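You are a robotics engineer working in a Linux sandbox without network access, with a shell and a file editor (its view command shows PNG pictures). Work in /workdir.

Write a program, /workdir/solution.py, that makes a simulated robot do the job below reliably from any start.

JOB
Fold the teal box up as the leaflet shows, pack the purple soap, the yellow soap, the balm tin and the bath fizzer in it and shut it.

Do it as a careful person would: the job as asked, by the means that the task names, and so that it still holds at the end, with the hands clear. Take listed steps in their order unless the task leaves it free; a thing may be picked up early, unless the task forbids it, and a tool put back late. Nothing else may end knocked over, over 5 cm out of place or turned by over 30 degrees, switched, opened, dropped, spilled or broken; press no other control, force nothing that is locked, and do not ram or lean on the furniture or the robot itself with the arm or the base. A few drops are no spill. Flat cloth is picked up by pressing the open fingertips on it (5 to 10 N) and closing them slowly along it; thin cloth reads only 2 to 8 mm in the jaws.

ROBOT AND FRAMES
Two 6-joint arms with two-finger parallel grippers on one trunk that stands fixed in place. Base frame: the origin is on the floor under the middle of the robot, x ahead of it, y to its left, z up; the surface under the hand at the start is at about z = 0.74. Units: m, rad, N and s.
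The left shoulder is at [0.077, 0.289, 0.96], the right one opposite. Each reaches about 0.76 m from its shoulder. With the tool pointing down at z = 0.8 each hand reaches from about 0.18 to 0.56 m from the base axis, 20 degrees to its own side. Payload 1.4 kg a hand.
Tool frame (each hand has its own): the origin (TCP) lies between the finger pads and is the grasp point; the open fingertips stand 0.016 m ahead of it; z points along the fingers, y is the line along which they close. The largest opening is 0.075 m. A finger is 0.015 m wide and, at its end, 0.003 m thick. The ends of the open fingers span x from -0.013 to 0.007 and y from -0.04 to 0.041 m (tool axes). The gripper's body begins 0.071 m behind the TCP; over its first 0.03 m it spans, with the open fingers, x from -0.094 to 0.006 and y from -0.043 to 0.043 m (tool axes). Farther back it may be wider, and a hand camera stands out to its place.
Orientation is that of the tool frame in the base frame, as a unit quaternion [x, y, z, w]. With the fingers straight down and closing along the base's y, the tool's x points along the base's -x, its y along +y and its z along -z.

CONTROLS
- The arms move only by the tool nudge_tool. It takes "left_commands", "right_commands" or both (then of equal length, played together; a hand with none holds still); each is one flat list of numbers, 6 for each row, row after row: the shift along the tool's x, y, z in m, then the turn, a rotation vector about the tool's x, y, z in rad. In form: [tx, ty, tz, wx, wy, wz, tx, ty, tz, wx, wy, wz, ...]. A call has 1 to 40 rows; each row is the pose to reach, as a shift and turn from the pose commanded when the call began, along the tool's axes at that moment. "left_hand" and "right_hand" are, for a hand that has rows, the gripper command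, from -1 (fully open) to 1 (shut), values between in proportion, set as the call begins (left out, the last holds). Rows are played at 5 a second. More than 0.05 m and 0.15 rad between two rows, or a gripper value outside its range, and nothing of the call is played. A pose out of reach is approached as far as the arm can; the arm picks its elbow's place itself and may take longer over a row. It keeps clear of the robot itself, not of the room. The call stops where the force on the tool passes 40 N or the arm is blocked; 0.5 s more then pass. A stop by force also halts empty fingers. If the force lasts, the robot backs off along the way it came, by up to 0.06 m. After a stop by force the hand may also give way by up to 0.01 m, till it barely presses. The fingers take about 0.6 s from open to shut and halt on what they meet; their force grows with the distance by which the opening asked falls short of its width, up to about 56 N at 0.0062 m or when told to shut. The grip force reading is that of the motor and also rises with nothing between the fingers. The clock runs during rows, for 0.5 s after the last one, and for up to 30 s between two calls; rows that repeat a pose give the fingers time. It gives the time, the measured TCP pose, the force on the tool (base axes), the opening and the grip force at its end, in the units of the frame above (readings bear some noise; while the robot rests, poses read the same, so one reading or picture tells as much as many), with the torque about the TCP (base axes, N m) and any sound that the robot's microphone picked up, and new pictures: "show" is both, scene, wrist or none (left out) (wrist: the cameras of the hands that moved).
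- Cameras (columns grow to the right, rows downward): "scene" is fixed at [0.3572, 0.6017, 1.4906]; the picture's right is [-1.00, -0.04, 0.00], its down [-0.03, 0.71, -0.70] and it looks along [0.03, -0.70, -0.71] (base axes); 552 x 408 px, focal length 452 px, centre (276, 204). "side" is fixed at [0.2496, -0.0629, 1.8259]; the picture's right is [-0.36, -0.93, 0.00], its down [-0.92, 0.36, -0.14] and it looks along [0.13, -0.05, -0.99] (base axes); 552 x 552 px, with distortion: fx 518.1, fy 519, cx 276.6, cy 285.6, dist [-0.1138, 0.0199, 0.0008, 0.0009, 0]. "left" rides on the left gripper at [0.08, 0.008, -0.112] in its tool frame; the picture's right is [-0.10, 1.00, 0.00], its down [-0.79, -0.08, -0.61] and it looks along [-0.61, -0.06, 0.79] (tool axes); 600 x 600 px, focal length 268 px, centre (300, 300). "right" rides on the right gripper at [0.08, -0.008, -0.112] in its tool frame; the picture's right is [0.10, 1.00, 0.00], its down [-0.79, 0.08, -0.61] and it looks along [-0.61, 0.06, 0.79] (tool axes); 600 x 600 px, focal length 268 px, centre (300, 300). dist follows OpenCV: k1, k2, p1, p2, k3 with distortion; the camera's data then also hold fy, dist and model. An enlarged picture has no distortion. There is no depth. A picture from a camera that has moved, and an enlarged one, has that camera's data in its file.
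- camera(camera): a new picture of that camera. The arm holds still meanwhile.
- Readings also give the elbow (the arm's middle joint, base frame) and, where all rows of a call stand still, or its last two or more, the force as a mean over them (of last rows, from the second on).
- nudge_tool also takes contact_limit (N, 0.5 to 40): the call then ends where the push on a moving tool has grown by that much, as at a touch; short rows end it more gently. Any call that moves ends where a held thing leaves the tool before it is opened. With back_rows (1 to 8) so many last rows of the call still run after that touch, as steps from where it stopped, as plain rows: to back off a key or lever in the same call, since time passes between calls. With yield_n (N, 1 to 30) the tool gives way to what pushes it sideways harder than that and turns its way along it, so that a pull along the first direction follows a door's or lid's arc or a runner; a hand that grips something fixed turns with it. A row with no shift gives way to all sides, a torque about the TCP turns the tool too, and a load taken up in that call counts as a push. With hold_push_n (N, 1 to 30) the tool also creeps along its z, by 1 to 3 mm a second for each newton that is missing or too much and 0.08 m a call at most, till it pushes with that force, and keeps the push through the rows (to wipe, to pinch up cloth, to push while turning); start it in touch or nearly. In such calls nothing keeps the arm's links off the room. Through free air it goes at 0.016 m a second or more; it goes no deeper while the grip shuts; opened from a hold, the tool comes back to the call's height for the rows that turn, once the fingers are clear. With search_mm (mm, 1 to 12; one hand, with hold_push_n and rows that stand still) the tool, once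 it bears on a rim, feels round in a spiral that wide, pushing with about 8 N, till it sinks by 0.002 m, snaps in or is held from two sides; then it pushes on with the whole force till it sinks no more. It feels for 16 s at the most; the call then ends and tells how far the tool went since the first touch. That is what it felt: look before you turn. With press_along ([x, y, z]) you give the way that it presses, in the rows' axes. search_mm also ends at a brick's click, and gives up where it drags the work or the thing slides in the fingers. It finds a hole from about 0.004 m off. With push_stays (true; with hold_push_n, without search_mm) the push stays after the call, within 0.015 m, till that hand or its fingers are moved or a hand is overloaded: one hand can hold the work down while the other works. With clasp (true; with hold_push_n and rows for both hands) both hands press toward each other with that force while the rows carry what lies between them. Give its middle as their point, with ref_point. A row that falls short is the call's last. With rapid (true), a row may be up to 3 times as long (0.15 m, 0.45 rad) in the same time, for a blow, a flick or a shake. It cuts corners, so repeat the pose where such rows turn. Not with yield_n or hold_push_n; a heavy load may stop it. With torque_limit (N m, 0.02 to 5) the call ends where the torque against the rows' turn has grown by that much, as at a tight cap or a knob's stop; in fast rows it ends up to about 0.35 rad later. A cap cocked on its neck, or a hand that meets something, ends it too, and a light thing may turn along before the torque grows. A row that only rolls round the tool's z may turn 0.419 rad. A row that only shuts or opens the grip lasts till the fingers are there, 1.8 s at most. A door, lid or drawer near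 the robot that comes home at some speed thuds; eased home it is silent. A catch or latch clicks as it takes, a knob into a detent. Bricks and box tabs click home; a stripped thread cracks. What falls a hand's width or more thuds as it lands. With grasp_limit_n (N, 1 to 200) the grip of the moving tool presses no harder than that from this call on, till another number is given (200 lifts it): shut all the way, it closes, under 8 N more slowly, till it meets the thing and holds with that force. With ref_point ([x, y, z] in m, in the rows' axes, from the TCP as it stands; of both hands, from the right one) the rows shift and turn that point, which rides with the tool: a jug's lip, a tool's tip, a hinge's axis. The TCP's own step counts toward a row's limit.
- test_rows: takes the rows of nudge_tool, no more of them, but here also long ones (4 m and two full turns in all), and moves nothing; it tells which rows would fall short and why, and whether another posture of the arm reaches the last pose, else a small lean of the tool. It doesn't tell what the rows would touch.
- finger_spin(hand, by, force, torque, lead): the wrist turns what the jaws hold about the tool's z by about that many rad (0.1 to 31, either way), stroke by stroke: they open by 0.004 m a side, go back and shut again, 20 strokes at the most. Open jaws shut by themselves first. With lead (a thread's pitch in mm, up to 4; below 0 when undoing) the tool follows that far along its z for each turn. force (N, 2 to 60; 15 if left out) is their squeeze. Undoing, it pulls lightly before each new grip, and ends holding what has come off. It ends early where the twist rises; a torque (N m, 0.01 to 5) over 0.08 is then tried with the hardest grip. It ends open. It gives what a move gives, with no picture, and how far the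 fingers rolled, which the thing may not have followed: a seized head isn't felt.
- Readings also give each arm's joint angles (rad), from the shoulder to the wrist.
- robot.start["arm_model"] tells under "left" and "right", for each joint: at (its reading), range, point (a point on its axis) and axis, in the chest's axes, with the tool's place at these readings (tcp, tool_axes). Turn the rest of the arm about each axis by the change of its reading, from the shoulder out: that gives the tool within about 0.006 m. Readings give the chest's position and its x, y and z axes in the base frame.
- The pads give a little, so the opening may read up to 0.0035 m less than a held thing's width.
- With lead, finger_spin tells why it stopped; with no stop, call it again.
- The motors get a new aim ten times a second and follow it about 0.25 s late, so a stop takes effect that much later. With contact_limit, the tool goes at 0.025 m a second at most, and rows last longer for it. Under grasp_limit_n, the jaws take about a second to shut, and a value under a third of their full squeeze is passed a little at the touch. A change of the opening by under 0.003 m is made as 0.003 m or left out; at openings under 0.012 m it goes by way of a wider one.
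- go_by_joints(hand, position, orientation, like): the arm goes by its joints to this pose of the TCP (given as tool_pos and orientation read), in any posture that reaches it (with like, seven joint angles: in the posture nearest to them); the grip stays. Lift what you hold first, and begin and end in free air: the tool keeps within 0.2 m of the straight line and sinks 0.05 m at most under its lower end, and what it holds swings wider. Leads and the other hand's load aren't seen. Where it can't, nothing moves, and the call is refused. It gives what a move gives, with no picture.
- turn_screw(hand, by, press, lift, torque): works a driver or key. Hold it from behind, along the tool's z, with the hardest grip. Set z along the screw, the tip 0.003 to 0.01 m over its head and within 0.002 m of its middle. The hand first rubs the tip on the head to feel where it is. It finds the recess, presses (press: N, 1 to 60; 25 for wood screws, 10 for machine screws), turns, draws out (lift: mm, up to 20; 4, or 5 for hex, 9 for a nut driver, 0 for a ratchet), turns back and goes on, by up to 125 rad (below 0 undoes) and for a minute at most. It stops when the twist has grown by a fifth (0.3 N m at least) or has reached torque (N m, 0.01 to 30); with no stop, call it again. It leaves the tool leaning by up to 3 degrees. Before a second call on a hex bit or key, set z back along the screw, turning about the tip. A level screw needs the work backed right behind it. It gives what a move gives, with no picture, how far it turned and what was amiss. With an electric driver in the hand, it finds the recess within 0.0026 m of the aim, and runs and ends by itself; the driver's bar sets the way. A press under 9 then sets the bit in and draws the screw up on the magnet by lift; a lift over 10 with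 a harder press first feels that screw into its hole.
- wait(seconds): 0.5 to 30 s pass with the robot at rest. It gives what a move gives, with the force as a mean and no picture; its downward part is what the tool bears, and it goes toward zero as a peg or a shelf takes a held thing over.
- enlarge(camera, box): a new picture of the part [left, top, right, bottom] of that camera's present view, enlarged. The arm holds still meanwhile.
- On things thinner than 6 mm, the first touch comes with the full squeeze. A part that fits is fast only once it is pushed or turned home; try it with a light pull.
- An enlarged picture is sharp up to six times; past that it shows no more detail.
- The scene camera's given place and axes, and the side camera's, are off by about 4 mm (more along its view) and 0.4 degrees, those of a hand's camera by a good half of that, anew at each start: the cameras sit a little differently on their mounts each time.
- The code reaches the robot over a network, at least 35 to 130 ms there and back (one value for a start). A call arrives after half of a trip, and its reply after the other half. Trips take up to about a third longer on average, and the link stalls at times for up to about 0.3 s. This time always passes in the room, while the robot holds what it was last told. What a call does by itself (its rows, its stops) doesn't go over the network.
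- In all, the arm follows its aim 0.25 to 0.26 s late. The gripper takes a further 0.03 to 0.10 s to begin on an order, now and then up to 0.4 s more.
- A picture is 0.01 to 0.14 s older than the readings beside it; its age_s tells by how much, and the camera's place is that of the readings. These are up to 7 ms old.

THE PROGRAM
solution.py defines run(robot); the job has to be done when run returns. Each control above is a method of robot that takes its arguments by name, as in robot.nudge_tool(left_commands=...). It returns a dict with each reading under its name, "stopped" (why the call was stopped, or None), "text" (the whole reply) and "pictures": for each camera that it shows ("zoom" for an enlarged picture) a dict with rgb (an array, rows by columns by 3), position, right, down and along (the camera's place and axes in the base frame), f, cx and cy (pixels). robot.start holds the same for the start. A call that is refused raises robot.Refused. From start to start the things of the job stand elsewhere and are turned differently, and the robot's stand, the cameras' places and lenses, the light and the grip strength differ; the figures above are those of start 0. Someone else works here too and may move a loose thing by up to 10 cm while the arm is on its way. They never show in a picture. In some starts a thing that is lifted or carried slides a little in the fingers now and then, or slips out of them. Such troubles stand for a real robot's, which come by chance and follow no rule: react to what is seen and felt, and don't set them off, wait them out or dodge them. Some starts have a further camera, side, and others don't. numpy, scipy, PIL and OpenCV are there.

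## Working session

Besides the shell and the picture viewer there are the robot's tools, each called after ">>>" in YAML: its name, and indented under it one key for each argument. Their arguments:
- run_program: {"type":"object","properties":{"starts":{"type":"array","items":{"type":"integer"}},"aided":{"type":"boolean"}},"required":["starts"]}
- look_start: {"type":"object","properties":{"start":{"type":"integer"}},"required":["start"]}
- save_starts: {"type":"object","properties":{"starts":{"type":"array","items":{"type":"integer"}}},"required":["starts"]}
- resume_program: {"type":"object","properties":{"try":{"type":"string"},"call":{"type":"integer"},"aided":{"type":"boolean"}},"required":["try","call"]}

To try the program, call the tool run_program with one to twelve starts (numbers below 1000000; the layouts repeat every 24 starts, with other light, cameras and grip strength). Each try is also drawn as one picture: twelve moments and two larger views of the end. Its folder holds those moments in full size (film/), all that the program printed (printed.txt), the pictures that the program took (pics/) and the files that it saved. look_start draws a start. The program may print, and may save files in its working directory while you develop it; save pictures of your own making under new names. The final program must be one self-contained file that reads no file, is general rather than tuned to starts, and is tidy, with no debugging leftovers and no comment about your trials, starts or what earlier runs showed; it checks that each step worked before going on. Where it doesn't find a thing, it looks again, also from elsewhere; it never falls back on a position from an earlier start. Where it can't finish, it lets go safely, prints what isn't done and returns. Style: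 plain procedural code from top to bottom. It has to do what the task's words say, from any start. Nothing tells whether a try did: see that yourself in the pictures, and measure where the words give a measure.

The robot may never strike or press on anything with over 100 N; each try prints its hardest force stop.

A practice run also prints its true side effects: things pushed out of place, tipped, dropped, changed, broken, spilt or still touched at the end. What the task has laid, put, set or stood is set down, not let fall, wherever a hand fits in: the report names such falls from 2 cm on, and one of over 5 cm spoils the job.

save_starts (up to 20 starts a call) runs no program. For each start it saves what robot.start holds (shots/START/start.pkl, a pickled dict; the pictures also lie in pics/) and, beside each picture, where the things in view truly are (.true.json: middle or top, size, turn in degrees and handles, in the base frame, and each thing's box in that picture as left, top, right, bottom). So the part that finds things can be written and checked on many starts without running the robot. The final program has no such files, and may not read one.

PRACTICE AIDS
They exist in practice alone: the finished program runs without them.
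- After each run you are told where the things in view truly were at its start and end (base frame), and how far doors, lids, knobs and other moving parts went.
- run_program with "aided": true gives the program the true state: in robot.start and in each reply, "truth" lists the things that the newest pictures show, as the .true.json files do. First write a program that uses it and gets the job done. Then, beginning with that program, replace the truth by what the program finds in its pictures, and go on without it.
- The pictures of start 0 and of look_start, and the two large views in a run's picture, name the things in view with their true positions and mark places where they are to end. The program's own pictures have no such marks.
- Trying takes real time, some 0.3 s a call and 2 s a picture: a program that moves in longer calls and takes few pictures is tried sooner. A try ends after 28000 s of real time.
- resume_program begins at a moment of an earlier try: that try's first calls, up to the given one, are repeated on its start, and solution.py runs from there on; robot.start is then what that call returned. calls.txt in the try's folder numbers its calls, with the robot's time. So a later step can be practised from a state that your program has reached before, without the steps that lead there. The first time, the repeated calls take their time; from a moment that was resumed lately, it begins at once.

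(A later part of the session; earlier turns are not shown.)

```bash
cd /workdir; cat src/b_see.py src/bb_things.py
```

```text
# ---------------------------------------------------------------- the box as a model
# Box frame: origin in the middle of the base, on the card's middle plane; x toward the lid, y to the left.

HALF = 0.00135  # half the card's thickness


def mirrored(points):
    return points + [(x, -y) for x, y in points[::-1]]


def panel(parent, point, axis, corners):
    """A panel of the flat blank (given in mm) with points along the edges of both its faces."""
    p = np.array(corners) / 1000
    if np.sum(p[:, 0] * np.roll(p[:, 1], -1) - p[:, 1] * np.roll(p[:, 0], -1)) < 0:
        p = p[::-1]
    rim, along = [], []
    for a, b in zip(p, np.roll(p, -1, 0)):
        length = np.linalg.norm(b - a)
        count = max(1, round(length / 0.005))
        for z in (HALF, -HALF):
            rim += [[*(a + (b - a) * (i + 0.5) / count), z] for i in range(count)]
            along += [[*((b - a) / length), 0]] * count
    grid = np.mgrid[-0.17:0.3:0.014, -0.133:0.135:0.014].reshape(2, -1).T
    face = [[*g, 0] for g in grid if cv2.pointPolygonTest(np.float32(p * 1000), tuple(g * 1000), False) > 0]
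    return SimpleNamespace(parent=parent, point=np.array([*point, 0]) / 1000, axis=np.array([*axis, 0.0]),
                           corners=p, rim=np.array(rim), along=np.array(along), face=np.array(face).reshape(-1, 3))


def blank():
    panels = {
        'base': panel(None, (0, 0), (1, 0), mirrored([(-76.5, 91.5), (76.5, 91.5)])),
        'front': panel('base', (-76.5, 0), (0, 1), mirrored([(-119.5, 92.5), (-76.5, 92.5)])),
        'top': panel('front', (-119.5, 0), (0, 1), mirrored([(-126.5, 92.5), (-119.5, 92.5)])),
        'inner': panel('top', (-126.5, 0), (0, 1), mirrored(
            [(-167.5, 33), (-170.3, 33), (-170.3, 67), (-167.5, 67), (-167.5, 85.5), (-126.5, 88.5)])),
        'back': panel('base', (76.5, 0), (0, -1), mirrored([(76.5, 91.5), (120.5, 91.5)])),
        'lid': panel('back', (120.5, 0), (0, -1), mirrored([(120.5, 88), (263.5, 88)])),
        'tuck': panel('lid', (263.5, 0), (0, -1), mirrored([(263.5, 82), (298.6, 70.5)]))}
    wall = [(-74.4, 91.5), (74.4, 91.5), (74.4, 134.4), (-74.4, 134.4)]
    ear = [(73.3, 95), (124, 95), (124, 123), (105, 132.8), (73.3, 132.8)]
    wing = [(126.5, 88), (127.5, 94), (132, 101), (142.5, 109), (164, 122), (243.6, 122), (257, 88)]
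    for h, s in SIGN.items():
        panels[h + ' side'] = panel('base', (0, 91.5 * s), (s, 0), [(x, s * y) for x, y in wall])
        panels[h + ' front ear'] = panel(h + ' side', (-73.3, 0), (0, 1), [(-x, s * y) for x, y in ear])
        panels[h + ' back ear'] = panel(h + ' side', (73.3, 0), (0, -1), [(x, s * y) for x, y in ear])
        panels[h + ' wing'] = panel('lid', (0, 88 * s), (s, 0), [(x, s * y) for x, y in wing])
    return panels


PANELS = blank()


def box_frame(place=None):
    x, y, yaw = S.place if place is None else place
    return pose(turn([0, 0, yaw]), [x, y, TABLE + HALF])


def panel_poses(place, folds):
    poses = {'base': box_frame(place)}
    for name, p in PANELS.items():
        if p.parent:
            R = turn(p.axis * np.radians(folds.get(name, 0)))
            poses[name] = poses[p.parent] @ pose(R, p.point - R @ p.point)
    return poses


# ---------------------------------------------------------------- pictures

def make_view(h, picture):
    """A hand camera's picture, colour-balanced on the card and sorted into card, background and the rest."""
    rgb = cv2.GaussianBlur(picture['rgb'].astype(np.float32), (0, 0), 0.7)
    total = rgb.sum(2) + 12
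    card = ((rgb[..., 1] - rgb[..., 0]) / total > 0.12) & ((rgb[..., 2] - rgb[..., 0]) / total > 0.08)
    if h not in S.balance and card.sum() > 3000:
        S.balance[h] = np.float32([40, 80, 74] / np.median(rgb[card], 0))
    rgb *= S.balance.get(h, 1)
    red, green, blue = cv2.split(rgb)
    total = red + green + blue + 12
    teal = np.minimum(green - red, 1.3 * (blue - red)) / total
    clear = (teal < 0.03) & ((((red - blue) / total > 0.125) & (total > 100)) | (total > 260))
    given = pose(np.c_[picture['right'], picture['down'], picture['along']], picture['position'])
    return SimpleNamespace(hand=h, rgb=rgb, red=red, teal=teal, clear=np.float32(clear),
                           vote=np.float32(teal > 0.1) - clear, f=picture['f'],
                           centre=np.array([picture['cx'], picture['cy']]), q=link_joints(h),
                           mount=np.linalg.inv(reading(h)) @ given, error=np.zeros(6))


def take_views(hands=HANDS):
    return [make_view(h, S.robot.camera(camera=h)['pictures'][h]) for h in hands]


def camera_pose(view, calibration=None):
    c = S.calibration[view.hand] if calibration is None else calibration
    return nudged(true_pose(view.hand, view.q, c) @ pose(turn(c[12:]), c[9:12]) @ view.mount, view.error)


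def nudged(C, e):
    return pose(turn(e[3:]) @ C[:3, :3], C[:3, 3] + e[:3])


def project(view, C, points):
    d = (points - C[:3, 3]) @ C[:3, :3]
    return d[..., :2] / np.maximum(d[..., 2:], 0.001) * view.f + view.centre


def lookup(image, uv):
    u, v = np.float32(uv[..., 0] - 0.5), np.float32(uv[..., 1] - 0.5)
    return cv2.remap(image, u, v, cv2.INTER_LINEAR, borderMode=cv2.BORDER_CONSTANT)


def in_front(corners, near=0.02):
    """The part of a polygon, in camera axes, that lies in front of the camera."""
    if corners[:, 2].min() >= near:
        return corners
    kept = []
    for a, b in zip(corners, np.roll(corners, -1, 0)):
        if a[2] >= near:
            kept.append(a)
        if (a[2] >= near) != (b[2] >= near):
            kept.append(a + (b - a) * (near - a[2]) / (b[2] - a[2]))
    return np.array(kept)


def silhouette(view, C, poses):
    mask = np.zeros(view.red.shape, np.uint8)
    inverse = np.linalg.inv(C)
    for name, M in poses.items():
        A = inverse @ M
        for z in (HALF, -HALF):
            d = in_front(PANELS[name].corners @ A[:3, :2].T + z * A[:3, 2] + A[:3, 3])
            if len(d) > 2:
                uv = d[:, :2] / d[:, 2:] * view.f + view.centre - 0.5
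                cv2.fillPoly(mask, [np.int32(np.round(uv * 16))], 1, shift=4)
    return mask


def find_edges(view, C, poses, reach):
    """For points on the model's outline: their panel, their place on it, the edge seen near by, its normal."""
    names = list(poses)
    which = np.concatenate([[i] * len(PANELS[n].rim) for i, n in enumerate(names)])
    local = np.concatenate([PANELS[n].rim for n in names])
    points = np.concatenate([apply(poses[n], PANELS[n].rim) for n in names])
    twins = np.concatenate([apply(poses[n], PANELS[n].rim * [1, 1, -1]) for n in names])
    along = np.concatenate([PANELS[n].along @ poses[n][:3, :3].T for n in names])
    uv = project(view, C, points)
    t = project(view, C, points + 0.001 * along) - uv
    normal = np.c_[t[:, 1], -t[:, 0]] / (np.linalg.norm(t, axis=1, keepdims=True) + 1e-12)
    mask = silhouette(view, C, poses)
    size = np.array(mask.shape[::-1])

    def covered(distance):
        q = np.clip(uv + distance * normal, 0, size - 1).astype(int)
        return mask[q[:, 1], q[:, 0]] > 0

    normal[covered(2) & ~covered(-2)] *= -1
    keep = covered(-2) & ~covered(2) & ~covered(5) & ~covered(8) & (uv > 4).all(1) & (uv < size - 4).all(1)
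    keep &= ((points - C[:3, 3]) @ C[:3, 2] > 0.03) & (((project(view, C, twins) - uv) * normal).sum(1) <= 0)
    which, local, uv, normal = which[keep], local[keep], uv[keep], normal[keep]
    if not keep.any():
        return which, local, uv, normal
    s = np.arange(-reach - 9, reach + 5)
    line = uv[:, None] + s[None, :, None] * normal[:, None]
    teal, clear, red = (lookup(image, line) for image in (view.teal, view.clear, view.red))
    k = np.arange(9, len(s) - 4)
    good = (np.max([teal[:, k - d] for d in (2, 3, 5, 7, 9)], 0) > 0.1) & (clear[:, k - 3] < 0.5)
    good &= (clear[:, k + 3] > 0.5) & (clear[:, k + 4] > 0.5)
    rise = np.pad(red[:, 2:] - red[:, :-2], ((0, 0), (1, 1)))
    score = good * rise[:, k] * np.exp(-0.5 * (s[k] / (reach + 1)) ** 2)
    row, best = np.arange(len(uv)), k[score.argmax(1)]
    a, b, c = rise[row, best - 1], rise[row, best], rise[row, best + 1]
    offset = s[best] + np.clip(0.5 * (a - c) / np.minimum(a - 2 * b + c, -1e-3), -1, 1)
    found = score.max(1) > 5
    return which[found], local[found], (uv + offset[:, None] * normal)[found], normal[found]


def pose_stack(state, hinges):
    folds = {**S.folds, **dict(zip(hinges, np.degrees(state[3:])))}
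    return panel_poses(state[:3], folds)


def fit(views, hinges=(), spread=(0.01, 0.01, 0.06), calibrate=None, reaches=(20, 14, 9, 6, 4, 3)):
    """Fit the box's place, the given hinges and, if a prior is given, the arms' calibration to the outline."""
    n = 3 + len(hinges)
    x = np.concatenate([S.place, np.radians([S.folds[k] for k in hinges]), *S.calibration.values(),
                        np.zeros(6 * len(views))])
    sigma = np.concatenate([spread, np.full(len(hinges), 0.15), *[calibrate or [1e-7] * 15] * 2,
                            ([0.0012] * 3 + [0.004] * 3) * len(views)])
    start = x.copy()
    for view in views:
        view.error = np.zeros(6)
    for reach in reaches:
        poses = pose_stack(x[:n], hinges)
        edges = [find_edges(view, camera_pose(view), poses, reach) for view in views]
        for _ in range(2):
            stacks = [np.array(list(pose_stack(x[:n] + d, hinges).values())) for d in [0, *1e-5 * np.eye(n)]]
            H, g = np.diag(sigma ** -2.0), (x - start) / sigma ** 2
            for i, (view, (which, local, uv, normal)) in enumerate(zip(views, edges)):
                C = camera_pose(view)
                points = [np.einsum('nij,nj->ni', A[which, :3, :3], local) + A[which, :3, 3] for A in stacks]
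                cameras = [nudged(C, d) for d in 1e-5 * np.eye(6)]
                columns = [*range(n), *range(n + 30 + 6 * i, n + 36 + 6 * i)]
                if calibrate:
                    cameras += [camera_pose(view, S.calibration[view.hand] + d) for d in 1e-5 * np.eye(15)]
                    columns += list(n + 15 * HANDS.index(view.hand) + np.arange(15))
                seen = [project(view, C, p) for p in points] + [project(view, D, points[0]) for D in cameras]
                misses = ((np.array(seen) - uv) * normal).sum(2)
                J, scale = (misses[1:] - misses[0]).T / 1e-5, max(0.7, reach / 4)
                weight = 1 / (scale ** 2 + misses[0] ** 2)
                H[np.ix_(columns, columns)] += J.T @ (J * weight[:, None])
                g[columns] += J.T @ (weight * misses[0])
                view.matches = int(np.sum(np.abs(misses[0]) < 1))
            x = x - np.linalg.solve(H, g)
            S.calibration = {h: x[n + 15 * i:n + 15 * i + 15] for i, h in enumerate(HANDS)}
            for i, view in enumerate(views):
                view.error = x[n + 30 + 6 * i:n + 36 + 6 * i]
    S.place = x[:3]
    S.folds.update(zip(hinges, np.degrees(x[3:n])))


def agreement(views):
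    """The share of the model's silhouette, as far as it isn't hidden, in which card is seen."""
    poses = panel_poses(S.place, S.folds)
    votes = np.concatenate([v.vote[silhouette(v, camera_pose(v), poses) > 0] for v in views])
    return np.sum(votes > 0) / (np.sum(votes != 0) + 1)


def search_place(views, reach, swing):
    """Coarse search for the box's place round the one last known."""
    poses = panel_poses((0, 0, 0), S.folds)
    points = np.concatenate([apply(poses[n], PANELS[n].face) for n in PANELS])
    for step in (0.02, 0.006):
        shifts = np.mgrid[-reach:reach + 1e-6:step, -reach:reach + 1e-6:step].reshape(2, -1).T + S.place[:2]
        best = []
        for yaw in S.place[2] + np.arange(-swing, swing + 1e-6, 5 * step):
            trial = points @ turn([0, 0, yaw]).T + np.c_[shifts, np.zeros(len(shifts))][:, None]
            score = sum(lookup(v.vote, project(v, camera_pose(v), trial)).sum(1) for v in views)
            best.append((score.max(), *shifts[score.argmax()], yaw))
        S.place = np.array(max(best)[1:])
        reach, swing = 0.024, 0.12


def search_folds(views, hinges):
    """Coarse search for the angles of these hinges, leaning to the expected ones."""
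    expected = dict(S.folds)
    cameras = [camera_pose(v) for v in views]

    def score(name, angle):
        poses = panel_poses(S.place, {**S.folds, name: angle})
        seen = sum(np.sum(v.vote[silhouette(v, C, poses) > 0]) for v, C in zip(views, cameras))
        return seen - 1.5 * abs(angle - expected[name])

    for name in list(hinges) * min(2, len(hinges)):
        S.folds[name] = max([expected[name], *range(0, 121, 6)], key=lambda angle: score(name, angle))


def locate(views, hinges=()):
    """Update the box's place and these hinges from the views; False if the model doesn't match them."""
    place, folds = S.place, dict(S.folds)
    for reach, swing in ((0, 0), (0.06, 0.3), (0.16, 0.8)):
        S.place, S.folds = place, dict(folds)
        if reach:
            search_place(views, reach, swing)
        fit(views, reaches=(20, 14, 9))
        search_folds(views, hinges)
        fit(views, hinges, reaches=(14, 9, 6, 4, 3))
        if agreement(views) > 0.96 and sum(v.matches for v in views) > 60:
            return True
    S.place, S.folds = place, folds
    return False


def mount_error(views):
    """How far the camera is from its given place on the hand, judged by where it shows the open fingertips."""
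    view = views[0]
    finger = np.mean([v.vote != 0 for v in views], 0) < 0.4
    tips = []
    for u, v in project(view, view.mount, np.array([[0.006, 0.039, 0.016], [0.006, -0.039, 0.016]])).astype(int):
        rows, columns = np.nonzero(finger[v - 12:v + 25, u - 15:u + 15])
        if len(rows) < 60:
            return np.zeros(3)
        tips.append([u - 14.5 + np.average(columns, weights=np.clip(rows[30] + 1 - rows, 0, None)),
                     v - 11.5 + rows[:30].mean()])
    rays = np.c_[(tips - view.centre) / view.f, [1, 1]] @ view.mount[:3, :3].T
    rays /= rays[:, 2:]
    seen = view.mount[:3, 3] + rays.mean(0) * 0.078 / (rays[0, 1] - rays[1, 1])
    return np.clip([0.0046, -0.0002, 0.0113] - seen, -0.007, 0.007)


def calibrate(views):
    """Find the flat blank and, with it as the target, each arm's joint, base and camera errors."""
    S.place, S.folds = np.array([0.4, 0.0, 0.0]), {name: 0.0 for name in PANELS}
    S.calibration = {h: np.zeros(15) for h in HANDS}
    for h in HANDS:
        S.calibration[h][9:12] = mount_error([v for v in views if v.hand == h])
    search_place(views[:4], 0.2, 1.2)
    prior = [0.03] * 6 + [0.006] * 3 + [0.001] * 3 + [0.004] * 3
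    fit(views, spread=(0.03, 0.03, 0.2), calibrate=prior, reaches=(45, 35, 25, 18, 12, 8, 5, 4, 3))
    return all(agreement([v]) > 0.9 for v in views) and np.median([v.matches for v in views]) > 60


# ---------------------------------------------------------------- the things to pack, in pictures

def outline(length, width, radius, heights):
    """Points round a thing with rounded corners, at these heights above its foot."""
    points = []
    for angle in np.arange(7.5, 360, 15):
        way = np.array(cos_sin(angle))
        points += [[*(np.sign(way) * [length / 2 - radius, width / 2 - radius] + radius * way), z] for z in heights]
    return np.array(points)


THINGS = {
    'purple soap': SimpleNamespace(width=0.042, long=True, seen=outline(0.0635, 0.0395, 0.004, (0.002, 0.021))),
    'yellow soap': SimpleNamespace(width=0.042, long=True, seen=outline(0.0635, 0.0395, 0.004, (0.002, 0.021))),
    'balm tin': SimpleNamespace(width=0.043, long=False, seen=outline(0.043, 0.043, 0.0215, (0.02,))),
    'bath fizzer': SimpleNamespace(width=0.046, long=False, seen=outline(0.045, 0.045, 0.0225, (0.002, 0.023)))}
WAYS = np.array(cos_sin(np.arange(0, 360, 15)))


def colour_masks(view):
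    """Where each thing's colour is in a view, and where there is bare table or card."""
    logs = np.log(view.rgb + 4)
    red, blue = logs[..., 0] - logs[..., 1], logs[..., 2] - logs[..., 1]
    green = view.rgb[..., 1]
    wood = (red > 0.1) & (red < 0.33) & (blue < -0.28) & (blue > -0.65) & (green > 30)
    card = view.teal > 0.08
    light = np.float32(wood * green + card * 1.3 * green)
    light = (cv2.blur(light, (91, 91)) + 1) / (cv2.blur(np.float32(wood | card), (91, 91)) + 0.01)
    return {'purple soap': (blue > 0.1) & (red > 0.08),
            'yellow soap': (blue < -0.78) & (green > 0.5 * light),
            'balm tin': (blue > -0.27) & (np.abs(red - 0.04) < 0.13) & (green > light),
            'bath fizzer': (red > 0.25) & (blue > -0.22) & (blue < 0.1) & (green > 0.4 * light),
            'wood': wood, 'ground': wood | card}


def on_level(view, C, uv, z):
    """The point at this height that a pixel shows."""
    ray = C[:3, :3] @ [*(uv - view.centre) / view.f, 1]
    return C[:3, 3] + ray * (z - C[2, 3]) / min(ray[2], -0.01)


def fit_thing(view, C, name, hull):
    """The place (x, y, yaw) at which the thing has this outline in the view, and the misfit in metres."""
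    start = on_level(view, C, hull.mean(0), TABLE + 0.015)
    scale = (start - C[:3, 3]) @ C[:3, 2] / view.f
    target = (hull @ WAYS).max(0)

    def misses(x):
        points = THINGS[name].seen @ turn([0, 0, x[2]]).T + [x[0], x[1], TABLE]
        return scale * ((project(view, C, points) @ WAYS).max(0) - target)

    x = min(([*start[:2], yaw] for yaw in np.arange(0, 3.1, 0.26)), key=lambda x: np.std(misses(x)))
    for _ in range(4):
        J = np.array([(misses(x + d) - misses(x)) / 1e-4 for d in 1e-4 * np.eye(3)]).T
        x = x - np.linalg.solve(J.T @ J + 1e-5 * np.eye(3), J.T @ misses(x))
    return x, np.sqrt(np.mean(misses(x) ** 2)), scale


def spot_things(views):
    """The best sighting of each thing that lies in full view on the table or the card."""
    best = {}
    for view in views:
        C, masks = camera_pose(view), colour_masks(view)
        for name in THINGS:
            mask = cv2.morphologyEx(np.uint8(masks[name]), cv2.MORPH_CLOSE, np.ones((5, 5), np.uint8))
            for contour in cv2.findContours(mask, cv2.RETR_EXTERNAL, cv2.CHAIN_APPROX_SIMPLE)[0]:
                hull = cv2.convexHull(contour)
                if not 100 < cv2.contourArea(hull) < 30000 or hull.min() < 2 or hull.max() > len(mask) - 3:
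                    continue
                hull = hull[:, 0] + 0.5
                place, misfit, scale = fit_thing(view, C, name, hull)
                ring = hull[(hull @ WAYS).argmax(0)] + WAYS.T * 0.007 / scale
                free = lookup(np.float32(masks['ground']), ring[None]).mean()
                doubt = misfit + 2 * scale + 0.008 * (1 - free)
                if misfit < 0.0023 and free > 0.75 and 0.1 < place[0] < 0.8 and doubt < best.get(name, [1])[0]:
                    best[name] = doubt, place
    return {name: place for name, (_, place) in best.items()}
```

```bash
cd /workdir; cat src/d_carry.py; cat dev/harness.py dev/m.sh dev/l.sh dev/s.sh dev/b.sh dev/sheet.py; cat /tmp/chain.py; ls runs
```

```text
# ---------------------------------------------------------------- moving the things

PAD = np.array([-0.003, 0.0, 0.009])  # the middle of a grip on a thing, in the tool frame
CAMERA, BODY = np.array([0.1, 0.0, -0.112]), np.array([-0.094, 0.0, -0.09])
PARKING = {'left': [(0.29, 0.44), (0.39, 0.44), (0.29, 0.54), (0.39, 0.54)],
           'right': [(0.29, -0.31), (0.29, -0.41), (0.39, -0.31), (0.39, -0.41)]}


def find_thing(name):
    """Look for a thing from above its side of the table, and from elsewhere if it isn't there."""
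    for R, place in ((DOWN, (0.38, 0.30, 0.97)), (Ry(-30) @ DOWN, (0.52, 0.2, 0.95)),
                     (Rz(-60) @ DOWN, (0.33, 0.42, 0.94)), (Rz(-90) @ DOWN, (0.36, 0.12, 0.94)),
                     (Rz(40) @ Ry(-20) @ DOWN, (0.46, 0.36, 0.95)), (DOWN, (0.30, 0.14, 0.95))):
        move({h: own_side(h, pose(R, place)) for h in HANDS}, {h: OPEN for h in HANDS}, by_joints=True, linger=1)
        seen = spot_things(take_views())
        S.things.update(seen)
        if name in seen:
            return
    raise Failed(f'the {name} was not found')


def grasp(place, camera, lean, height=0.0):
    """The fingers round a thing at this place, with the camera toward `camera` degrees."""
    R = Rz(camera - 180) @ DOWN @ Ry(lean)
    return pose(R, [place[0], place[1], TABLE + 0.014 + height] - R @ PAD)


def best_camera(h, name, place, lean, aligned):
    """The cost and the camera's direction of the handiest grasp at a place; `aligned` keeps it along the yaw."""
    inward = 180 + np.degrees(np.arctan2(place[1] - 0.3 * SIGN[h], place[0] - 0.06))
    rolls = (np.degrees(place[2]) - inward + 90) % 180 - 90 + np.array([-180, 0, 180]) if aligned else range(-120, 121, 10)

    def cost(roll):
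        M = grasp(place, inward + roll, lean)
        margin = min(reach_margin(h, M), reach_margin(h, shifted(M, [0, 0, 0.07])))
        ahead = apply(M, [CAMERA, BODY])[:, 0]
        tips = apply(M, [[0, 0.043, 0], [0, -0.043, 0]])[:, :2]
        room = min([np.linalg.norm(tips - p[:2], axis=1).min() for n, p in S.things.items() if n != name] + [0.05])
        return (0.02 * abs(roll) + 100 * (abs(roll) > 150) + 3 * max(0, 4 - margin) + 0.2 * max(0, 18 - margin)
                + 1000 * (max(0, 0.18 - ahead.min()) + 0.05 - room) + 100 * (h == 'right') * max(0, ahead.max() - 0.48))

    return min((cost(roll), inward + roll) for roll in rolls)


def plan_carry(h, name, goal, packing):
    """The lean of the hand and the camera's directions at the start and at the goal."""
    plans = []
    for lean in (0,) if packing else (0, 15, -15, 30, -30):
        first = best_camera(h, name, S.things[name], lean, THINGS[name].long)
        last = best_camera(h, name, goal, lean, THINGS[name].long or packing)
        plans.append((first[0] + last[0] + 0.1 * abs(lean), lean, first[1], last[1]))
    return min(plans)[1:]


def pick_up(h, name, goal, packing):
    """Look at the thing from close by and grip it. Gives the plan for carrying it."""
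    for _ in range(4):
        place = S.things[name]
        lean, camera, _ = plan_carry(h, name, goal, packing)
        move({h: grasp(place, camera, lean, 0.07)}, {h: OPEN}, by_joints=True, linger=1)
        seen = spot_things(take_views([h]))
        S.things.update(seen)
        if name not in seen:
            find_thing(name)
        elif np.linalg.norm(seen[name][:2] - place[:2]) < 0.012:
            break
    else:
        raise Failed(f'the {name} could not be measured')
    lean, camera, last = plan_carry(h, name, goal, packing)
    move({h: grasp(S.things[name], camera, lean, 0.06)}, by_joints=True)
    move({h: grasp(S.things[name], camera, lean)}, step=0.02, linger=1)
    move({}, {h: SHUT}, linger=3, grasp_limit_n=15)
    LOG('gripped', name, S.things[name], lean, round(camera), round(last), jaws(h), apply(where(h), PAD), S.reply[h + '_finger_force'])
    if abs(jaws(h) - THINGS[name].width) > 0.006:
        raise Failed(f'the {name} is not between the fingers')
    return lean, camera, last


def carry(h, name, goal, packing=False):
    """Carry a thing low over the table and set it down at the goal (x, y, yaw)."""
    lean, first, last = pick_up(h, name, goal, packing)
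    start, steps = S.things[name], np.linspace(0, 1, 9)
    places = start + steps[:, None] * (goal - start)
    crowded = any(np.linalg.norm(places[:, :2] - p[:2], axis=1).min() < 0.08 for n, p in S.things.items() if n != name)
    move({h: [grasp(p, first + t * (last - first), lean, 0.034 if crowded else 0.014) for p, t in zip(places, steps)]},
         step=0.025)
    move({h: grasp(goal, last, lean, -0.001)}, step=0.012, linger=1)
    LOG('down', name, jaws(h), apply(where(h), PAD), felt(h).round(1))
    move({}, {h: THINGS[name].width + 0.014}, linger=1, grasp_limit_n=200)
    move({h: grasp(goal, last, lean, 0.08)}, step=0.025)
    S.things[name] = goal


def parked(place):
    return place[0] < 0.42 and (place[1] > 0.41 or place[1] < -0.28)


def park(name):
    """Move a thing to the side, out of the way of the box."""
    if name not in S.things:
        find_thing(name)
    if not parked(S.things[name]):
        h = 'left' if S.things[name][1] > 0 else 'right'
        others = np.array([p[:2] for n, p in S.things.items() if n != name] + [(0, 0)])
        spot = max(PARKING[h], key=lambda p: min(0.09, np.linalg.norm(others - p, axis=1).min()))
        carry(h, name, np.array([*spot, 0.0]))
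        go_home([h])


def back_off():
    """Let go of whatever is held and take both hands up and home."""
    move({}, {h: min(OPEN, jaws(h) + 0.014) for h in HANDS}, linger=2, grasp_limit_n=200)
    rise(HANDS)
    go_home()


def persist(step, *args, tries=3):
    """Do a step; where it fails, back off and try again."""
    for left in range(tries - 1, -1, -1):
        try:
            return step(*args)
        except Failed as failure:
            LOG('!!FAILED', step.__name__, args, failure)
            if not left:
                raise
            back_off()


def clear_table(views):
    S.things = spot_things(views)
    for name in sorted(THINGS, key=lambda n: -abs(S.things.get(n, [0, 1])[1])):
        persist(park, name, tries=5)


import pickle, os, traceback
np.set_printoptions(precision=4, suppress=True, linewidth=200)
def LOG(*a):
    with open('log.txt','a') as f: print('%.0f'%S.reply['t'],*[round(float(x),3) if isinstance(x,(float,np.floating)) else x for x in a],file=f)
class Spy:
    def __init__(s,r,n=0): s.r=r; s.n=n; s.start=r.start; s.Refused=r.Refused; s.truth={}; s.take(r.start)
    def take(s,r):
        if 'truth' in r: s.fresh={t['name'].replace('teal box ','').replace('teal ',''):t for t in r['truth']}; s.truth.update(s.fresh)
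    def __getattr__(s,k):
        def f(**kw):
            r=getattr(s.r,k)(**kw); s.n+=1; s.take(r)
            if k in('nudge_tool','wait'):
                if r['stopped'] or 'out of reach' in r['text']:
                    LOG('!!STOP',s.n,r['stopped'],[l[-110:] for l in r['text'].split('\n') if 'reach' in l]); S.stops=getattr(S,'stops',0)+1
                    if S.stops>getattr(S,'max_stops',1): raise RuntimeError('stops')
                for l in r['text'].split('\n'):
                    if any(w in l.lower() for w in('sound','click','thud','crack','heard')): LOG('!!',l[:150])
            return r
        return f
def TRUE(cam,*names):
    if not S.robot.truth: return None
    S.robot.camera(camera=cam); f=S.robot.fresh
    return ' '.join('%s=%s'%(''.join(w[0] for w in n.split()) if ' ' in n else n,f[n].get('now',f[n].get('centre')) if n in f else '?') for n in names)
def ALL(tag=''):
    if not S.robot.truth: return
    t={}
    for c in ('left','right','scene'): S.robot.camera(camera=c); t.update(S.robot.fresh)
    LOG(tag,' '.join('%s=%s'%(''.join(w[0] for w in n.split()) if ' ' in n else n,v['now']) for n,v in sorted(t.items()) if 'now' in v and abs(v['now'])>0.5),[t['box'][k] for k in('centre','yaw','tilt')] if 'box' in t else '')
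def SNAP(tag,cams=('scene',),half=90,at=(0,0,0.04)):
    for c in cams:
        if c in HANDS: im=S.robot.camera(camera=c)['pictures'][c]['rgb']
        else:
            p=S.robot.start['pictures'].get(c) or S.fixed.get(c)
            if p is None: continue
            d=apply(box_frame(),at)-p['position']; z=d@p['along']; u,v=p['cx']+p['f']*(d@p['right'])/z,p['cy']+p['f']*(d@p['down'])/z
            im=S.robot.enlarge(camera=c,box=[int(max(0,u-half)),int(max(0,v-half*.74)),int(min(552,u+half)),int(min(408 if c=='scene' else 552,v+half*.74))])['pictures']['zoom']['rgb']
        S.snaps=getattr(S,'snaps',0)+1
        cv2.imwrite('snap%02d_%s_%s.png'%(S.snaps,tag,c[:2]),im[...,::-1])
def CHECK(name):
    pickle.dump(({k:v for k,v in vars(S).items() if k not in('robot','reply','snaps')},S.robot.n,S.robot.truth),open('ck_'+name+'.pkl','wb')); LOG('== checkpoint',name,'call',S.robot.n)
def START(robot,ck=None):
    begin(Spy(robot)); S.fixed={c:{k:v for k,v in p.items() if k!='rgb'} for c,p in robot.start['pictures'].items()}
    if ck:
        d,n,t=pickle.load(open('/workdir/runs/'+ck+'.pkl','rb')); vars(S).update(d); S.robot.n=n; S.robot.truth={**t,**S.robot.truth}
def run(robot):
    try: main(robot)
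    except Exception: LOG(traceback.format_exc()[-900:])
def ZOOM(h,tag,point,half=30):
    p=S.robot.camera(camera=h)['pictures'][h]; d=apply(reading(h),point)-p['position']; z=d@p['along']; u,v=p['cx']+p['f']*(d@p['right'])/z,p['cy']+p['f']*(d@p['down'])/z
    im=S.robot.enlarge(camera=h,box=[int(u-half),int(v-half),int(u+half),int(v+half)])['pictures']['zoom']['rgb']
    S.snaps=getattr(S,'snaps',0)+1; cv2.imwrite('snap%02d_%s.png'%(S.snaps,tag),im[...,::-1])
_play = play_rows
def play_rows(rows, gap, options):
    for h, r in rows.items():
        q = np.array(r); over = np.maximum(JOINT_LOW - q, q - JOINT_HIGH).max(0)
        if over.max() > -0.02: LOG('!!LIMIT', h, 'joint', int(over.argmax()) + 1, round(float(np.degrees(over.max())), 1), 'call', S.robot.n + 1, traceback.extract_stack()[-3].name)
    _play(rows, gap, options)
#!/bin/bash
# m.sh  (main on stdin)
cat > /workdir/dev/main.py; cat /workdir/src/*.py /workdir/dev/harness.py /workdir/dev/main.py > /workdir/solution.py; python3 -m py_compile /workdir/solution.py && python3 -m pyflakes /workdir/solution.py 2>/dev/null | grep undefined
#!/bin/bash
n=$(ls -d /workdir/runs/* | tail -1 | xargs basename | cut -d_ -f1)
for d in /workdir/runs/${n}_*; do echo "## $d"; cat $d/log.txt; done
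#!/bin/bash
# contact sheet of the last run's snaps: s.sh cols size [glob]
n=$(ls -d /workdir/runs/* | tail -1 | xargs basename | cut -d_ -f1)
python3 /workdir/dev/sheet.py /tmp/s.png $1 $2 1.4 /workdir/runs/${n}_*/snap${3:-*}.png
#!/bin/bash
cat "$@" > /workdir/solution.py
import sys,cv2,numpy as np
# sheet.py out cols size gain files...
out,cols,size,gain=sys.argv[1],int(sys.argv[2]),int(sys.argv[3]),float(sys.argv[4]); fs=sys.argv[5:]
ims=[]
for f in fs:
    im=cv2.imread(f); h,w=im.shape[:2]; im=cv2.resize(im,(size,int(size*h/w)),interpolation=cv2.INTER_AREA)
    im=(255*(im/255.)**(1/gain)).astype(np.uint8)
    cv2.putText(im,f.split('/')[-1][:-4],(4,14),0,0.5,(0,255,255),1); ims.append(im)
H=max(i.shape[0] for i in ims); rows=(len(ims)+cols-1)//cols
W=np.zeros((rows*H,cols*size,3),np.uint8)
for i,im in enumerate(ims): W[i//cols*H:i//cols*H+im.shape[0],i%cols*size:(i%cols+1)*size]=im
cv2.imwrite(out,W)
def main(robot):
    START(robot); S.max_stops=6
    views=find_blank()
    clear_table(views)
    place_blank(); go_home()
    CHECK('slid')
    crease('left', 'left side', 0.043, -0.02, 180)
    crease('left', 'right side', 0.043, 0.03, 180)
    go_home()
    for h in HANDS:
        fold_over(h, h+' side', 0.043, 0, 180, holding, 8)
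    ALL(); CHECK('sides')
    for h in HANDS:
        fold_ears(h)
    go_home(); look([h+e for h in HANDS for e in (' side',' front ear',' back ear')]); ALL(); CHECK('ears')
    turn_box(); go_home(); ALL()
    crease_front(); go_home(); look(['front']); ALL()
    CHECK('front')
    crease_top(); ALL(); CHECK('top')
    lock_front()
002_start0
003_start8
004_start8
005_start8
006_start8
007_start8
008_start8
009_start8
010_start8
011_start8
012_start8
013_start8
014_start8
015_start8
016_start8
017_start0
017_start3
017_start5
017_start8
018_start8
019_start8
020_start8
021_start8
022_start8
023_start8
024_start8
025_start8
026_start8
027_start8
028_start8
029_start8
030_start8
031_start8
032_start1
032_start6
032_start7
032_start8
033_start6
033_start7
033_start8
034_start7
034_start8
035_start7
035_start8
036_start7
037_start7
038_start7
039_start7
```

View /workdir/start0/pics/000_side.png

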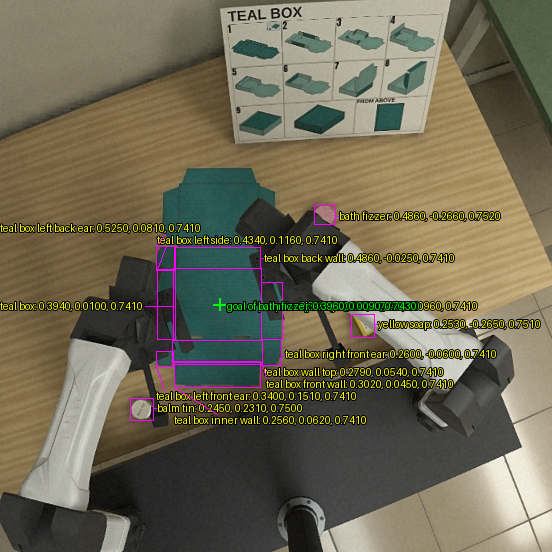

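```bash
cd /workdir; for r in 035_start7 036_start7 038_start7 039_start7; do echo "## $r"; tail -n 32 runs/$r/log.txt | cut -c1-220; done; ls runs/036_start7 runs/039_start7
```

```text
## 035_start7
350 !!LIMIT right joint 3 8.7 call 242 let_go
352 !!LIMIT right joint 4 12.3 call 243 rise
353 !!LIMIT right joint 4 10.3 call 246 go_home
358  lbe=85.6 lfe=85.2 rbe=87.5 rfe=85.8 [[0.335, 0.009, 0.742], -3.0, 0]
373 10 fw=9.4 wt=0.1 [-1.  -0.6  2.8] [  0.4   0.2 -18.6]
374 20 fw=19.9 wt=0.2 [-0.7 -1.5  2.8] [  0.4   0.2 -18.6]
375 28 fw=27.7 wt=0.2 [-0.5 -2.5  2. ] [  0.4   0.2 -18.6]
376 36 fw=34.3 wt=0.2 [-0.7 -3.2  2.3] [  0.4   0.2 -18.6]
386 front 11.88 [0.3341 0.0055 1.5098] fw=11.5
391  fw=11.5 lbe=85.6 lfe=84.7 rbe=87.5 rfe=85.3 [[0.335, 0.007, 0.742], -3.0, 0]
391 == checkpoint front call 276
398 under fw=11.5 wt=0.2 iw=0.0 [0.0796 0.0021]
400 lifted fw=43.4 wt=7.0 iw=5.3 [0.035  0.0338]
402 gripped 0.003 fw=49.3 wt=3.8 iw=2.1 [0.0281 0.036 ]
404 22 fw=50.0 wt=10.9 iw=7.6 [0.0285 0.0369] [-0.1  0.1 -1.3]
406 10 fw=48.2 wt=21.5 iw=10.9 [0.0301 0.0364] [-0.3 -1.5 -2.3]
408 0 fw=43.5 wt=36.5 iw=11.2 [0.0326 0.035 ] [-0.3 -2.2 -1.7]
409 -10 fw=43.6 wt=46.3 iw=11.2 [0.0314 0.0358] [-0.3 -1.4 -1. ]
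414 free fw=25.1 wt=21.2 iw=1.4
414  fw=25.1 iw=1.4 lbe=85.6 lfe=84.7 ls=78.1 rbe=87.5 rfe=85.3 rs=75.1 wt=21.2 [[0.335, 0.007, 0.741], -3.0, 0]
414 == checkpoint top call 302
417 (0.06, 0.05) fw=27.9 wt=28.7 iw=3.9 ls=78.1 rs=75.1 lfe=84.7 rfe=85.3 [0.0624 0.0492] [-0.1  1.8 -1.3]
419 (0.025, 0.066) fw=53.9 wt=34.4 iw=5.3 ls=78.1 rs=75.1 lfe=84.7 rfe=85.3 [0.0243 0.0678] [-0.   2.1 -0.7]
420 (-0.005, 0.069) fw=81.9 wt=33.1 iw=5.4 ls=77.9 rs=75.1 lfe=87.4 rfe=87.0 [-0.0103  0.0725] [-0.2  1.6 -0. ]
421 (-0.022, 0.066) fw=92.9 wt=36.9 iw=6.3 ls=77.8 rs=76.0 lfe=103.1 rfe=101.2 [-0.0262  0.0678] [-0.1  1.6 -2.1]
423 (-0.031, 0.056) fw=93.8 wt=50.2 iw=11.0 ls=77.6 rs=77.3 lfe=108.0 rfe=108.4 [-0.0326  0.059 ] [ 0.3  1.  -5.9]
425 (-0.034, 0.044) fw=93.5 wt=59.3 iw=14.6 ls=80.2 rs=80.2 lfe=112.5 rfe=112.7 [-0.0344  0.0524] [  0.5  -0.4 -11.3]
426 (-0.034, 0.036) fw=93.1 wt=60.6 iw=20.4 ls=81.8 rs=81.8 lfe=113.5 rfe=113.7 [-0.0345  0.0488] [  0.8  -2.2 -17.1]
428 (-0.033, 0.03) fw=91.6 wt=71.1 iw=24.3 ls=87.9 rs=87.9 lfe=113.7 rfe=114.0 [-0.0324  0.0417] [  0.7  -4.7 -19.8]
429 (-0.028, 0.022) fw=91.6 wt=72.1 iw=24.3 ls=88.5 rs=88.5 lfe=113.8 rfe=114.1 [-0.0322  0.0412] [  1.   -4.6 -19.1]
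433 pinched 0.013 fw=90.3 wt=71.3 iw=97.5 ls=87.8 rs=87.8 [-0.0065  0.0332] []
435 opened fw=87.2 wt=62.7 iw=80.8 ls=86.2 rs=86.2
## 036_start7
417 (0.06, 0.05) fw=27.4 wt=28.8 iw=4.0 ls=78.1 rs=75.1 lfe=84.7 rfe=85.3 [0.0618 0.0491] [-0.   1.5 -0.3]
419 (0.025, 0.066) fw=54.3 wt=33.3 iw=5.2 ls=78.1 rs=75.1 lfe=84.7 rfe=85.3 [0.0246 0.0675] [ 0.1  2.3 -0.6]
420 (-0.005, 0.069) fw=82.0 wt=33.8 iw=5.2 ls=77.9 rs=75.1 lfe=87.4 rfe=87.0 [-0.0103  0.0719] [0.1 1.8 0.4]
421 (-0.022, 0.066) fw=92.8 wt=36.4 iw=6.2 ls=77.8 rs=76.0 lfe=102.8 rfe=100.9 [-0.0259  0.0679] [-0.1  1.8 -2.1]
423 (-0.031, 0.056) fw=93.9 wt=49.9 iw=10.8 ls=77.5 rs=77.2 lfe=108.2 rfe=108.4 [-0.0325  0.0591] [ 0.4  1.  -6.1]
425 (-0.034, 0.044) fw=93.6 wt=58.6 iw=14.3 ls=79.9 rs=79.8 lfe=112.6 rfe=112.7 [-0.0347  0.0526] [  0.4  -0.5 -11.3]
426 (-0.034, 0.036) fw=93.2 wt=60.1 iw=20.2 ls=81.5 rs=81.5 lfe=113.8 rfe=113.9 [-0.0344  0.0492] [  0.9  -2.  -17.5]
428 (-0.033, 0.03) fw=91.5 wt=77.9 iw=25.5 ls=91.8 rs=91.9 lfe=112.2 rfe=112.7 [-0.0313  0.0378] [  0.5  -5.  -18.2]
429 (-0.028, 0.022) fw=91.5 wt=78.0 iw=25.6 ls=91.8 rs=91.9 lfe=112.0 rfe=112.3 [-0.0312  0.0377] [  0.7  -4.9 -17.2]
433 pinched 0.028 fw=88.6 wt=76.0 iw=37.3 ls=91.8 rs=91.9 [-0.0133  0.0365] []
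436 low fw=90.7 wt=93.7 iw=34.5 ls=89.9 rs=89.9 [-0.0148  0.026 ] [ 0.6 -0.2 -7.6]
438 pinched 0.017 fw=89.9 wt=96.6 iw=59.4 ls=90.1 rs=90.1 [-0.0089  0.0248] []
440 pressed 0.017 fw=89.8 wt=96.6 iw=59.5 ls=90.0 rs=90.0 [-0.0083  0.0239] []
442 pressed 0.017 fw=89.7 wt=96.8 iw=59.5 ls=90.0 rs=90.0 [-0.008   0.0229] []
445 opened fw=86.6 wt=86.1 iw=46.1 ls=88.9 rs=88.9
448  fw=52.6 iw=32.9 lbe=84.4 lfe=85.4 rbe=87.4 rfe=85.7 wt=55.8 [[0.333, 0.007, 0.742], -3.0, 0]
448 == checkpoint locked call 349
## 038_start7
398 under fw=11.5 wt=0.2 iw=0.0 [0.0804 0.002 ]
400 lifted fw=45.1 wt=6.3 iw=4.5 [0.0347 0.0351]
402 gripped 0.002 fw=51.1 wt=2.7 iw=1.1 [0.0264 0.0361]
405 22 fw=52.5 wt=11.1 iw=4.4 [0.0269 0.0375] [-0.1  0.2 -2.8]
407 10 fw=49.5 wt=24.4 iw=6.5 [0.0289 0.0363] [-0.2 -1.7 -3. ]
408 0 fw=43.7 wt=40.6 iw=6.9 [0.0322 0.034 ] [-0.3 -2.3 -1.7]
410 -8 fw=43.6 wt=48.5 iw=6.9 [0.0312 0.0347] [-0.3 -1.6 -1. ]
414 free fw=25.6 wt=22.0 iw=1.4
414 == checkpoint top call 297
416 (0.075, 0.04) 0.05 fw=25.6 wt=22.0 iw=1.4 ls=78.1 rs=75.1 lfe=84.7 rfe=85.3 [0.0708 0.0407] [ 0.1 -0.4  0.9]
418 (0.05, 0.055) 0.05 fw=37.9 wt=31.1 iw=4.2 ls=78.1 rs=75.1 lfe=84.7 rfe=85.3 [0.0471 0.0584] [ 0.2  1.3 -1.6]
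419 (0.025, 0.07) 0.05 fw=56.2 wt=32.0 iw=4.4 ls=78.1 rs=75.1 lfe=84.7 rfe=85.3 [0.0236 0.0702] [-0.   1.6  0.5]
421 (0.002, 0.076) 0.05 fw=72.4 wt=33.3 iw=4.4 ls=78.1 rs=75.1 lfe=84.8 rfe=85.3 [0.0014 0.0751] [-0.4  1.4  1.2]
422 (-0.014, 0.076) 0.05 fw=83.7 wt=33.3 iw=4.4 ls=77.9 rs=75.1 lfe=87.9 rfe=87.6 [-0.0134  0.0744] [-0.1  1.3 -0.5]
423 (-0.025, 0.064) 0.05 fw=92.2 wt=39.5 iw=7.2 ls=77.9 rs=76.1 lfe=99.1 rfe=100.9 [-0.0279  0.0679] [ 0.   0.6 -3.4]
424 (-0.03, 0.053) 0.05 fw=92.2 wt=40.6 iw=21.5 ls=78.4 rs=76.8 lfe=99.7 rfe=102.6 [-0.0321  0.0608] [ 0.3  0.2 -7.8]
425 (-0.032, 0.045) 0.05 fw=91.9 wt=35.2 iw=49.5 ls=79.0 rs=78.4 lfe=98.0 rfe=102.5 [-0.0344  0.0508] [ 0.3 -0.3 -9.1]
427 middling 0.04 fw=91.8 wt=43.2 iw=50.1 ls=81.1 rs=81.4 lfe=99.3 rfe=104.2 [-0.0369  0.0468] [ 0.3  2.5 -8.9]
430 0.038 0.04 fw=91.4 wt=37.2 iw=69.9 ls=81.9 rs=83.8 lfe=97.0 rfe=101.6 [-0.0345  0.0405] [  0.5   0.4 -16.7]
431 0.031 0.04 fw=88.3 wt=41.5 iw=102.3 ls=84.8 rs=84.8 lfe=89.3 rfe=89.3 [-0.032   0.0094] [-0.4 -3.5 -3.9]
434 narrow 0.033 fw=88.0 wt=38.6 iw=102.7 ls=85.0 rs=85.0 lfe=89.3 rfe=89.3 [-0.032   0.0088] [ 0.1 -1.9 -0.3]
435 0.014 0.033 fw=87.9 wt=38.0 iw=102.4 ls=85.0 rs=85.0 lfe=89.3 rfe=89.3 [-0.0324  0.005 ] [ 0.3 -1.3 -2.5]
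436 0.007 0.033 fw=87.9 wt=38.0 iw=102.2 ls=85.0 rs=85.0 lfe=89.3 rfe=89.3 [-0.0333  0.0048] [ 0.3 -0.4 -1.8]
440 pinched 0.019 fw=90.4 wt=40.5 iw=123.4 ls=86.6 rs=86.6 lfe=89.8 rfe=89.8 [-0.0196  0.0026] [ 0.4 -1.6  3.5]
442 pressed 0.016 fw=90.5 wt=45.8 iw=122.3 ls=86.9 rs=86.9 lfe=89.9 rfe=89.9 [-0.0167  0.0014] [ 0.6 -1.3 -5.2]
443 pressed 0.016 fw=90.5 wt=45.9 iw=122.3 ls=87.0 rs=87.0 lfe=89.9 rfe=89.9 [-0.0164  0.0005] [  0.9  -1.4 -14.9]
447 opened 0.031 fw=88.3 wt=39.0 iw=111.3 ls=87.0 rs=87.0 lfe=89.4 rfe=89.4 [-0.0271  0.0063] [ 0.6 -1.4  1.1]
447 == checkpoint pinched call 337
450  fw=52.0 iw=72.1 lbe=76.9 lfe=85.4 rbe=87.3 rfe=85.9 wt=24.4 [[0.333, -0.016, 0.742], -3.0, 0]
450 == checkpoint locked call 344
## 039_start7
420 (-0.008, 0.075) 0.05 fw=79.8 wt=34.2 iw=5.6 ls=77.9 rs=75.1 lfe=86.8 rfe=86.4 [-0.0108  0.077 ] [-0.2  1.5  0.2]
421 (-0.015, 0.068) 0.05 fw=85.3 wt=35.2 iw=6.4 ls=77.9 rs=75.2 lfe=88.5 rfe=89.6 [-0.019  0.075] [ 0.1  1.6 -2.5]
422 (-0.021, 0.06) 0.05 fw=92.2 wt=41.1 iw=8.9 ls=78.0 rs=76.3 lfe=99.6 rfe=101.7 [-0.0287  0.0659] [ 0.4  0.5 -3.8]
423 (-0.025, 0.051) 0.05 fw=92.2 wt=41.5 iw=19.3 ls=78.4 rs=76.8 lfe=99.7 rfe=102.7 [-0.0313  0.061 ] [ 0.9  0.5 -7.7]
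424 (-0.027, 0.044) 0.05 fw=91.9 wt=35.0 iw=49.2 ls=78.9 rs=78.3 lfe=97.9 rfe=102.6 [-0.034   0.0508] [  1.3  -0.4 -10. ]
426 middling 0.04 fw=91.7 wt=41.6 iw=53.0 ls=81.1 rs=81.6 lfe=98.8 rfe=104.1 [-0.0351  0.0459] [ 0.5 -0.  -9.3]
428 0.037 0.04 fw=91.6 wt=42.1 iw=55.9 ls=81.6 rs=82.4 lfe=98.7 rfe=103.9 [-0.0352  0.044 ] [  1.2   0.5 -13.2]
429 0.031 0.04 fw=90.6 wt=43.1 iw=94.1 ls=84.5 rs=84.5 lfe=92.6 rfe=92.6 [-0.0327  0.0238] [  1.3  -0.8 -10.3]
430 0.025 0.04 fw=88.3 wt=41.9 iw=101.5 ls=84.8 rs=84.8 lfe=89.3 rfe=89.3 [-0.0331  0.0102] [ 0.6 -3.3 -2.3]
432 narrow 0.035 fw=87.5 wt=39.2 iw=98.6 ls=84.9 rs=84.9 lfe=89.2 rfe=89.2 [-0.0342  0.0071] [-0.4 -2.2 -0.9]
434 0.012 0.035 fw=87.1 wt=37.7 iw=98.3 ls=84.9 rs=84.9 lfe=89.2 rfe=89.1 [-0.0333  0.0085] [-0.5 -2.6  0.6]
435 0.008 0.035 fw=87.1 wt=37.7 iw=98.3 ls=84.9 rs=84.9 lfe=89.2 rfe=89.1 [-0.0334  0.0085] [-0.4 -2.6  0.2]
438 pinched 0.028 fw=89.5 wt=28.1 iw=119.0 ls=85.3 rs=85.3 lfe=89.5 rfe=89.5 [-0.0281  0.0051] [ 0.  -1.9  2.8]
439 pressed 0.022 fw=90.1 wt=35.0 iw=122.0 ls=86.2 rs=86.2 lfe=89.6 rfe=89.6 [-0.0232  0.0018] [ 0.2 -1.5 -4.9]
441 pressed 0.022 fw=90.1 wt=35.0 iw=122.0 ls=86.4 rs=86.4 lfe=89.6 rfe=89.6 [-0.023   0.0007] [  0.6  -1.5 -14.5]
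444 opened 0.03 fw=87.9 wt=33.8 iw=110.5 ls=86.4 rs=86.4 lfe=89.3 rfe=89.3 [-0.0299  0.0074] [ 0.4 -1.6  0.8]
444 == checkpoint pinched call 339
447  fw=51.8 iw=71.3 lbe=85.4 lfe=85.4 rbe=87.2 rfe=85.9 wt=21.0 [[0.33, -0.009, 0.742], -3.0, 0]
447 == checkpoint locked call 346
runs/036_start7:
calls.txt
ck_locked.pkl
film
film.png
log.txt
pics
printed.txt
snap01_push_ri.png
snap02_push_ri.png
snap03_push_ri.png
snap04_push_ri.png
snap05_push_ri.png
snap06_push_ri.png
snap07_pinched_ri.png
snap08_end_ri.png
snap09_end_le.png
solution.py

runs/039_start7:
calls.txt
ck_locked.pkl
ck_pinched.pkl
film
film.png
log.txt
pics
printed.txt
snap01_low_ri.png
snap02_pinched_ri.png
snap03_end_ri.png
snap04_end_le.png
solution.py
```

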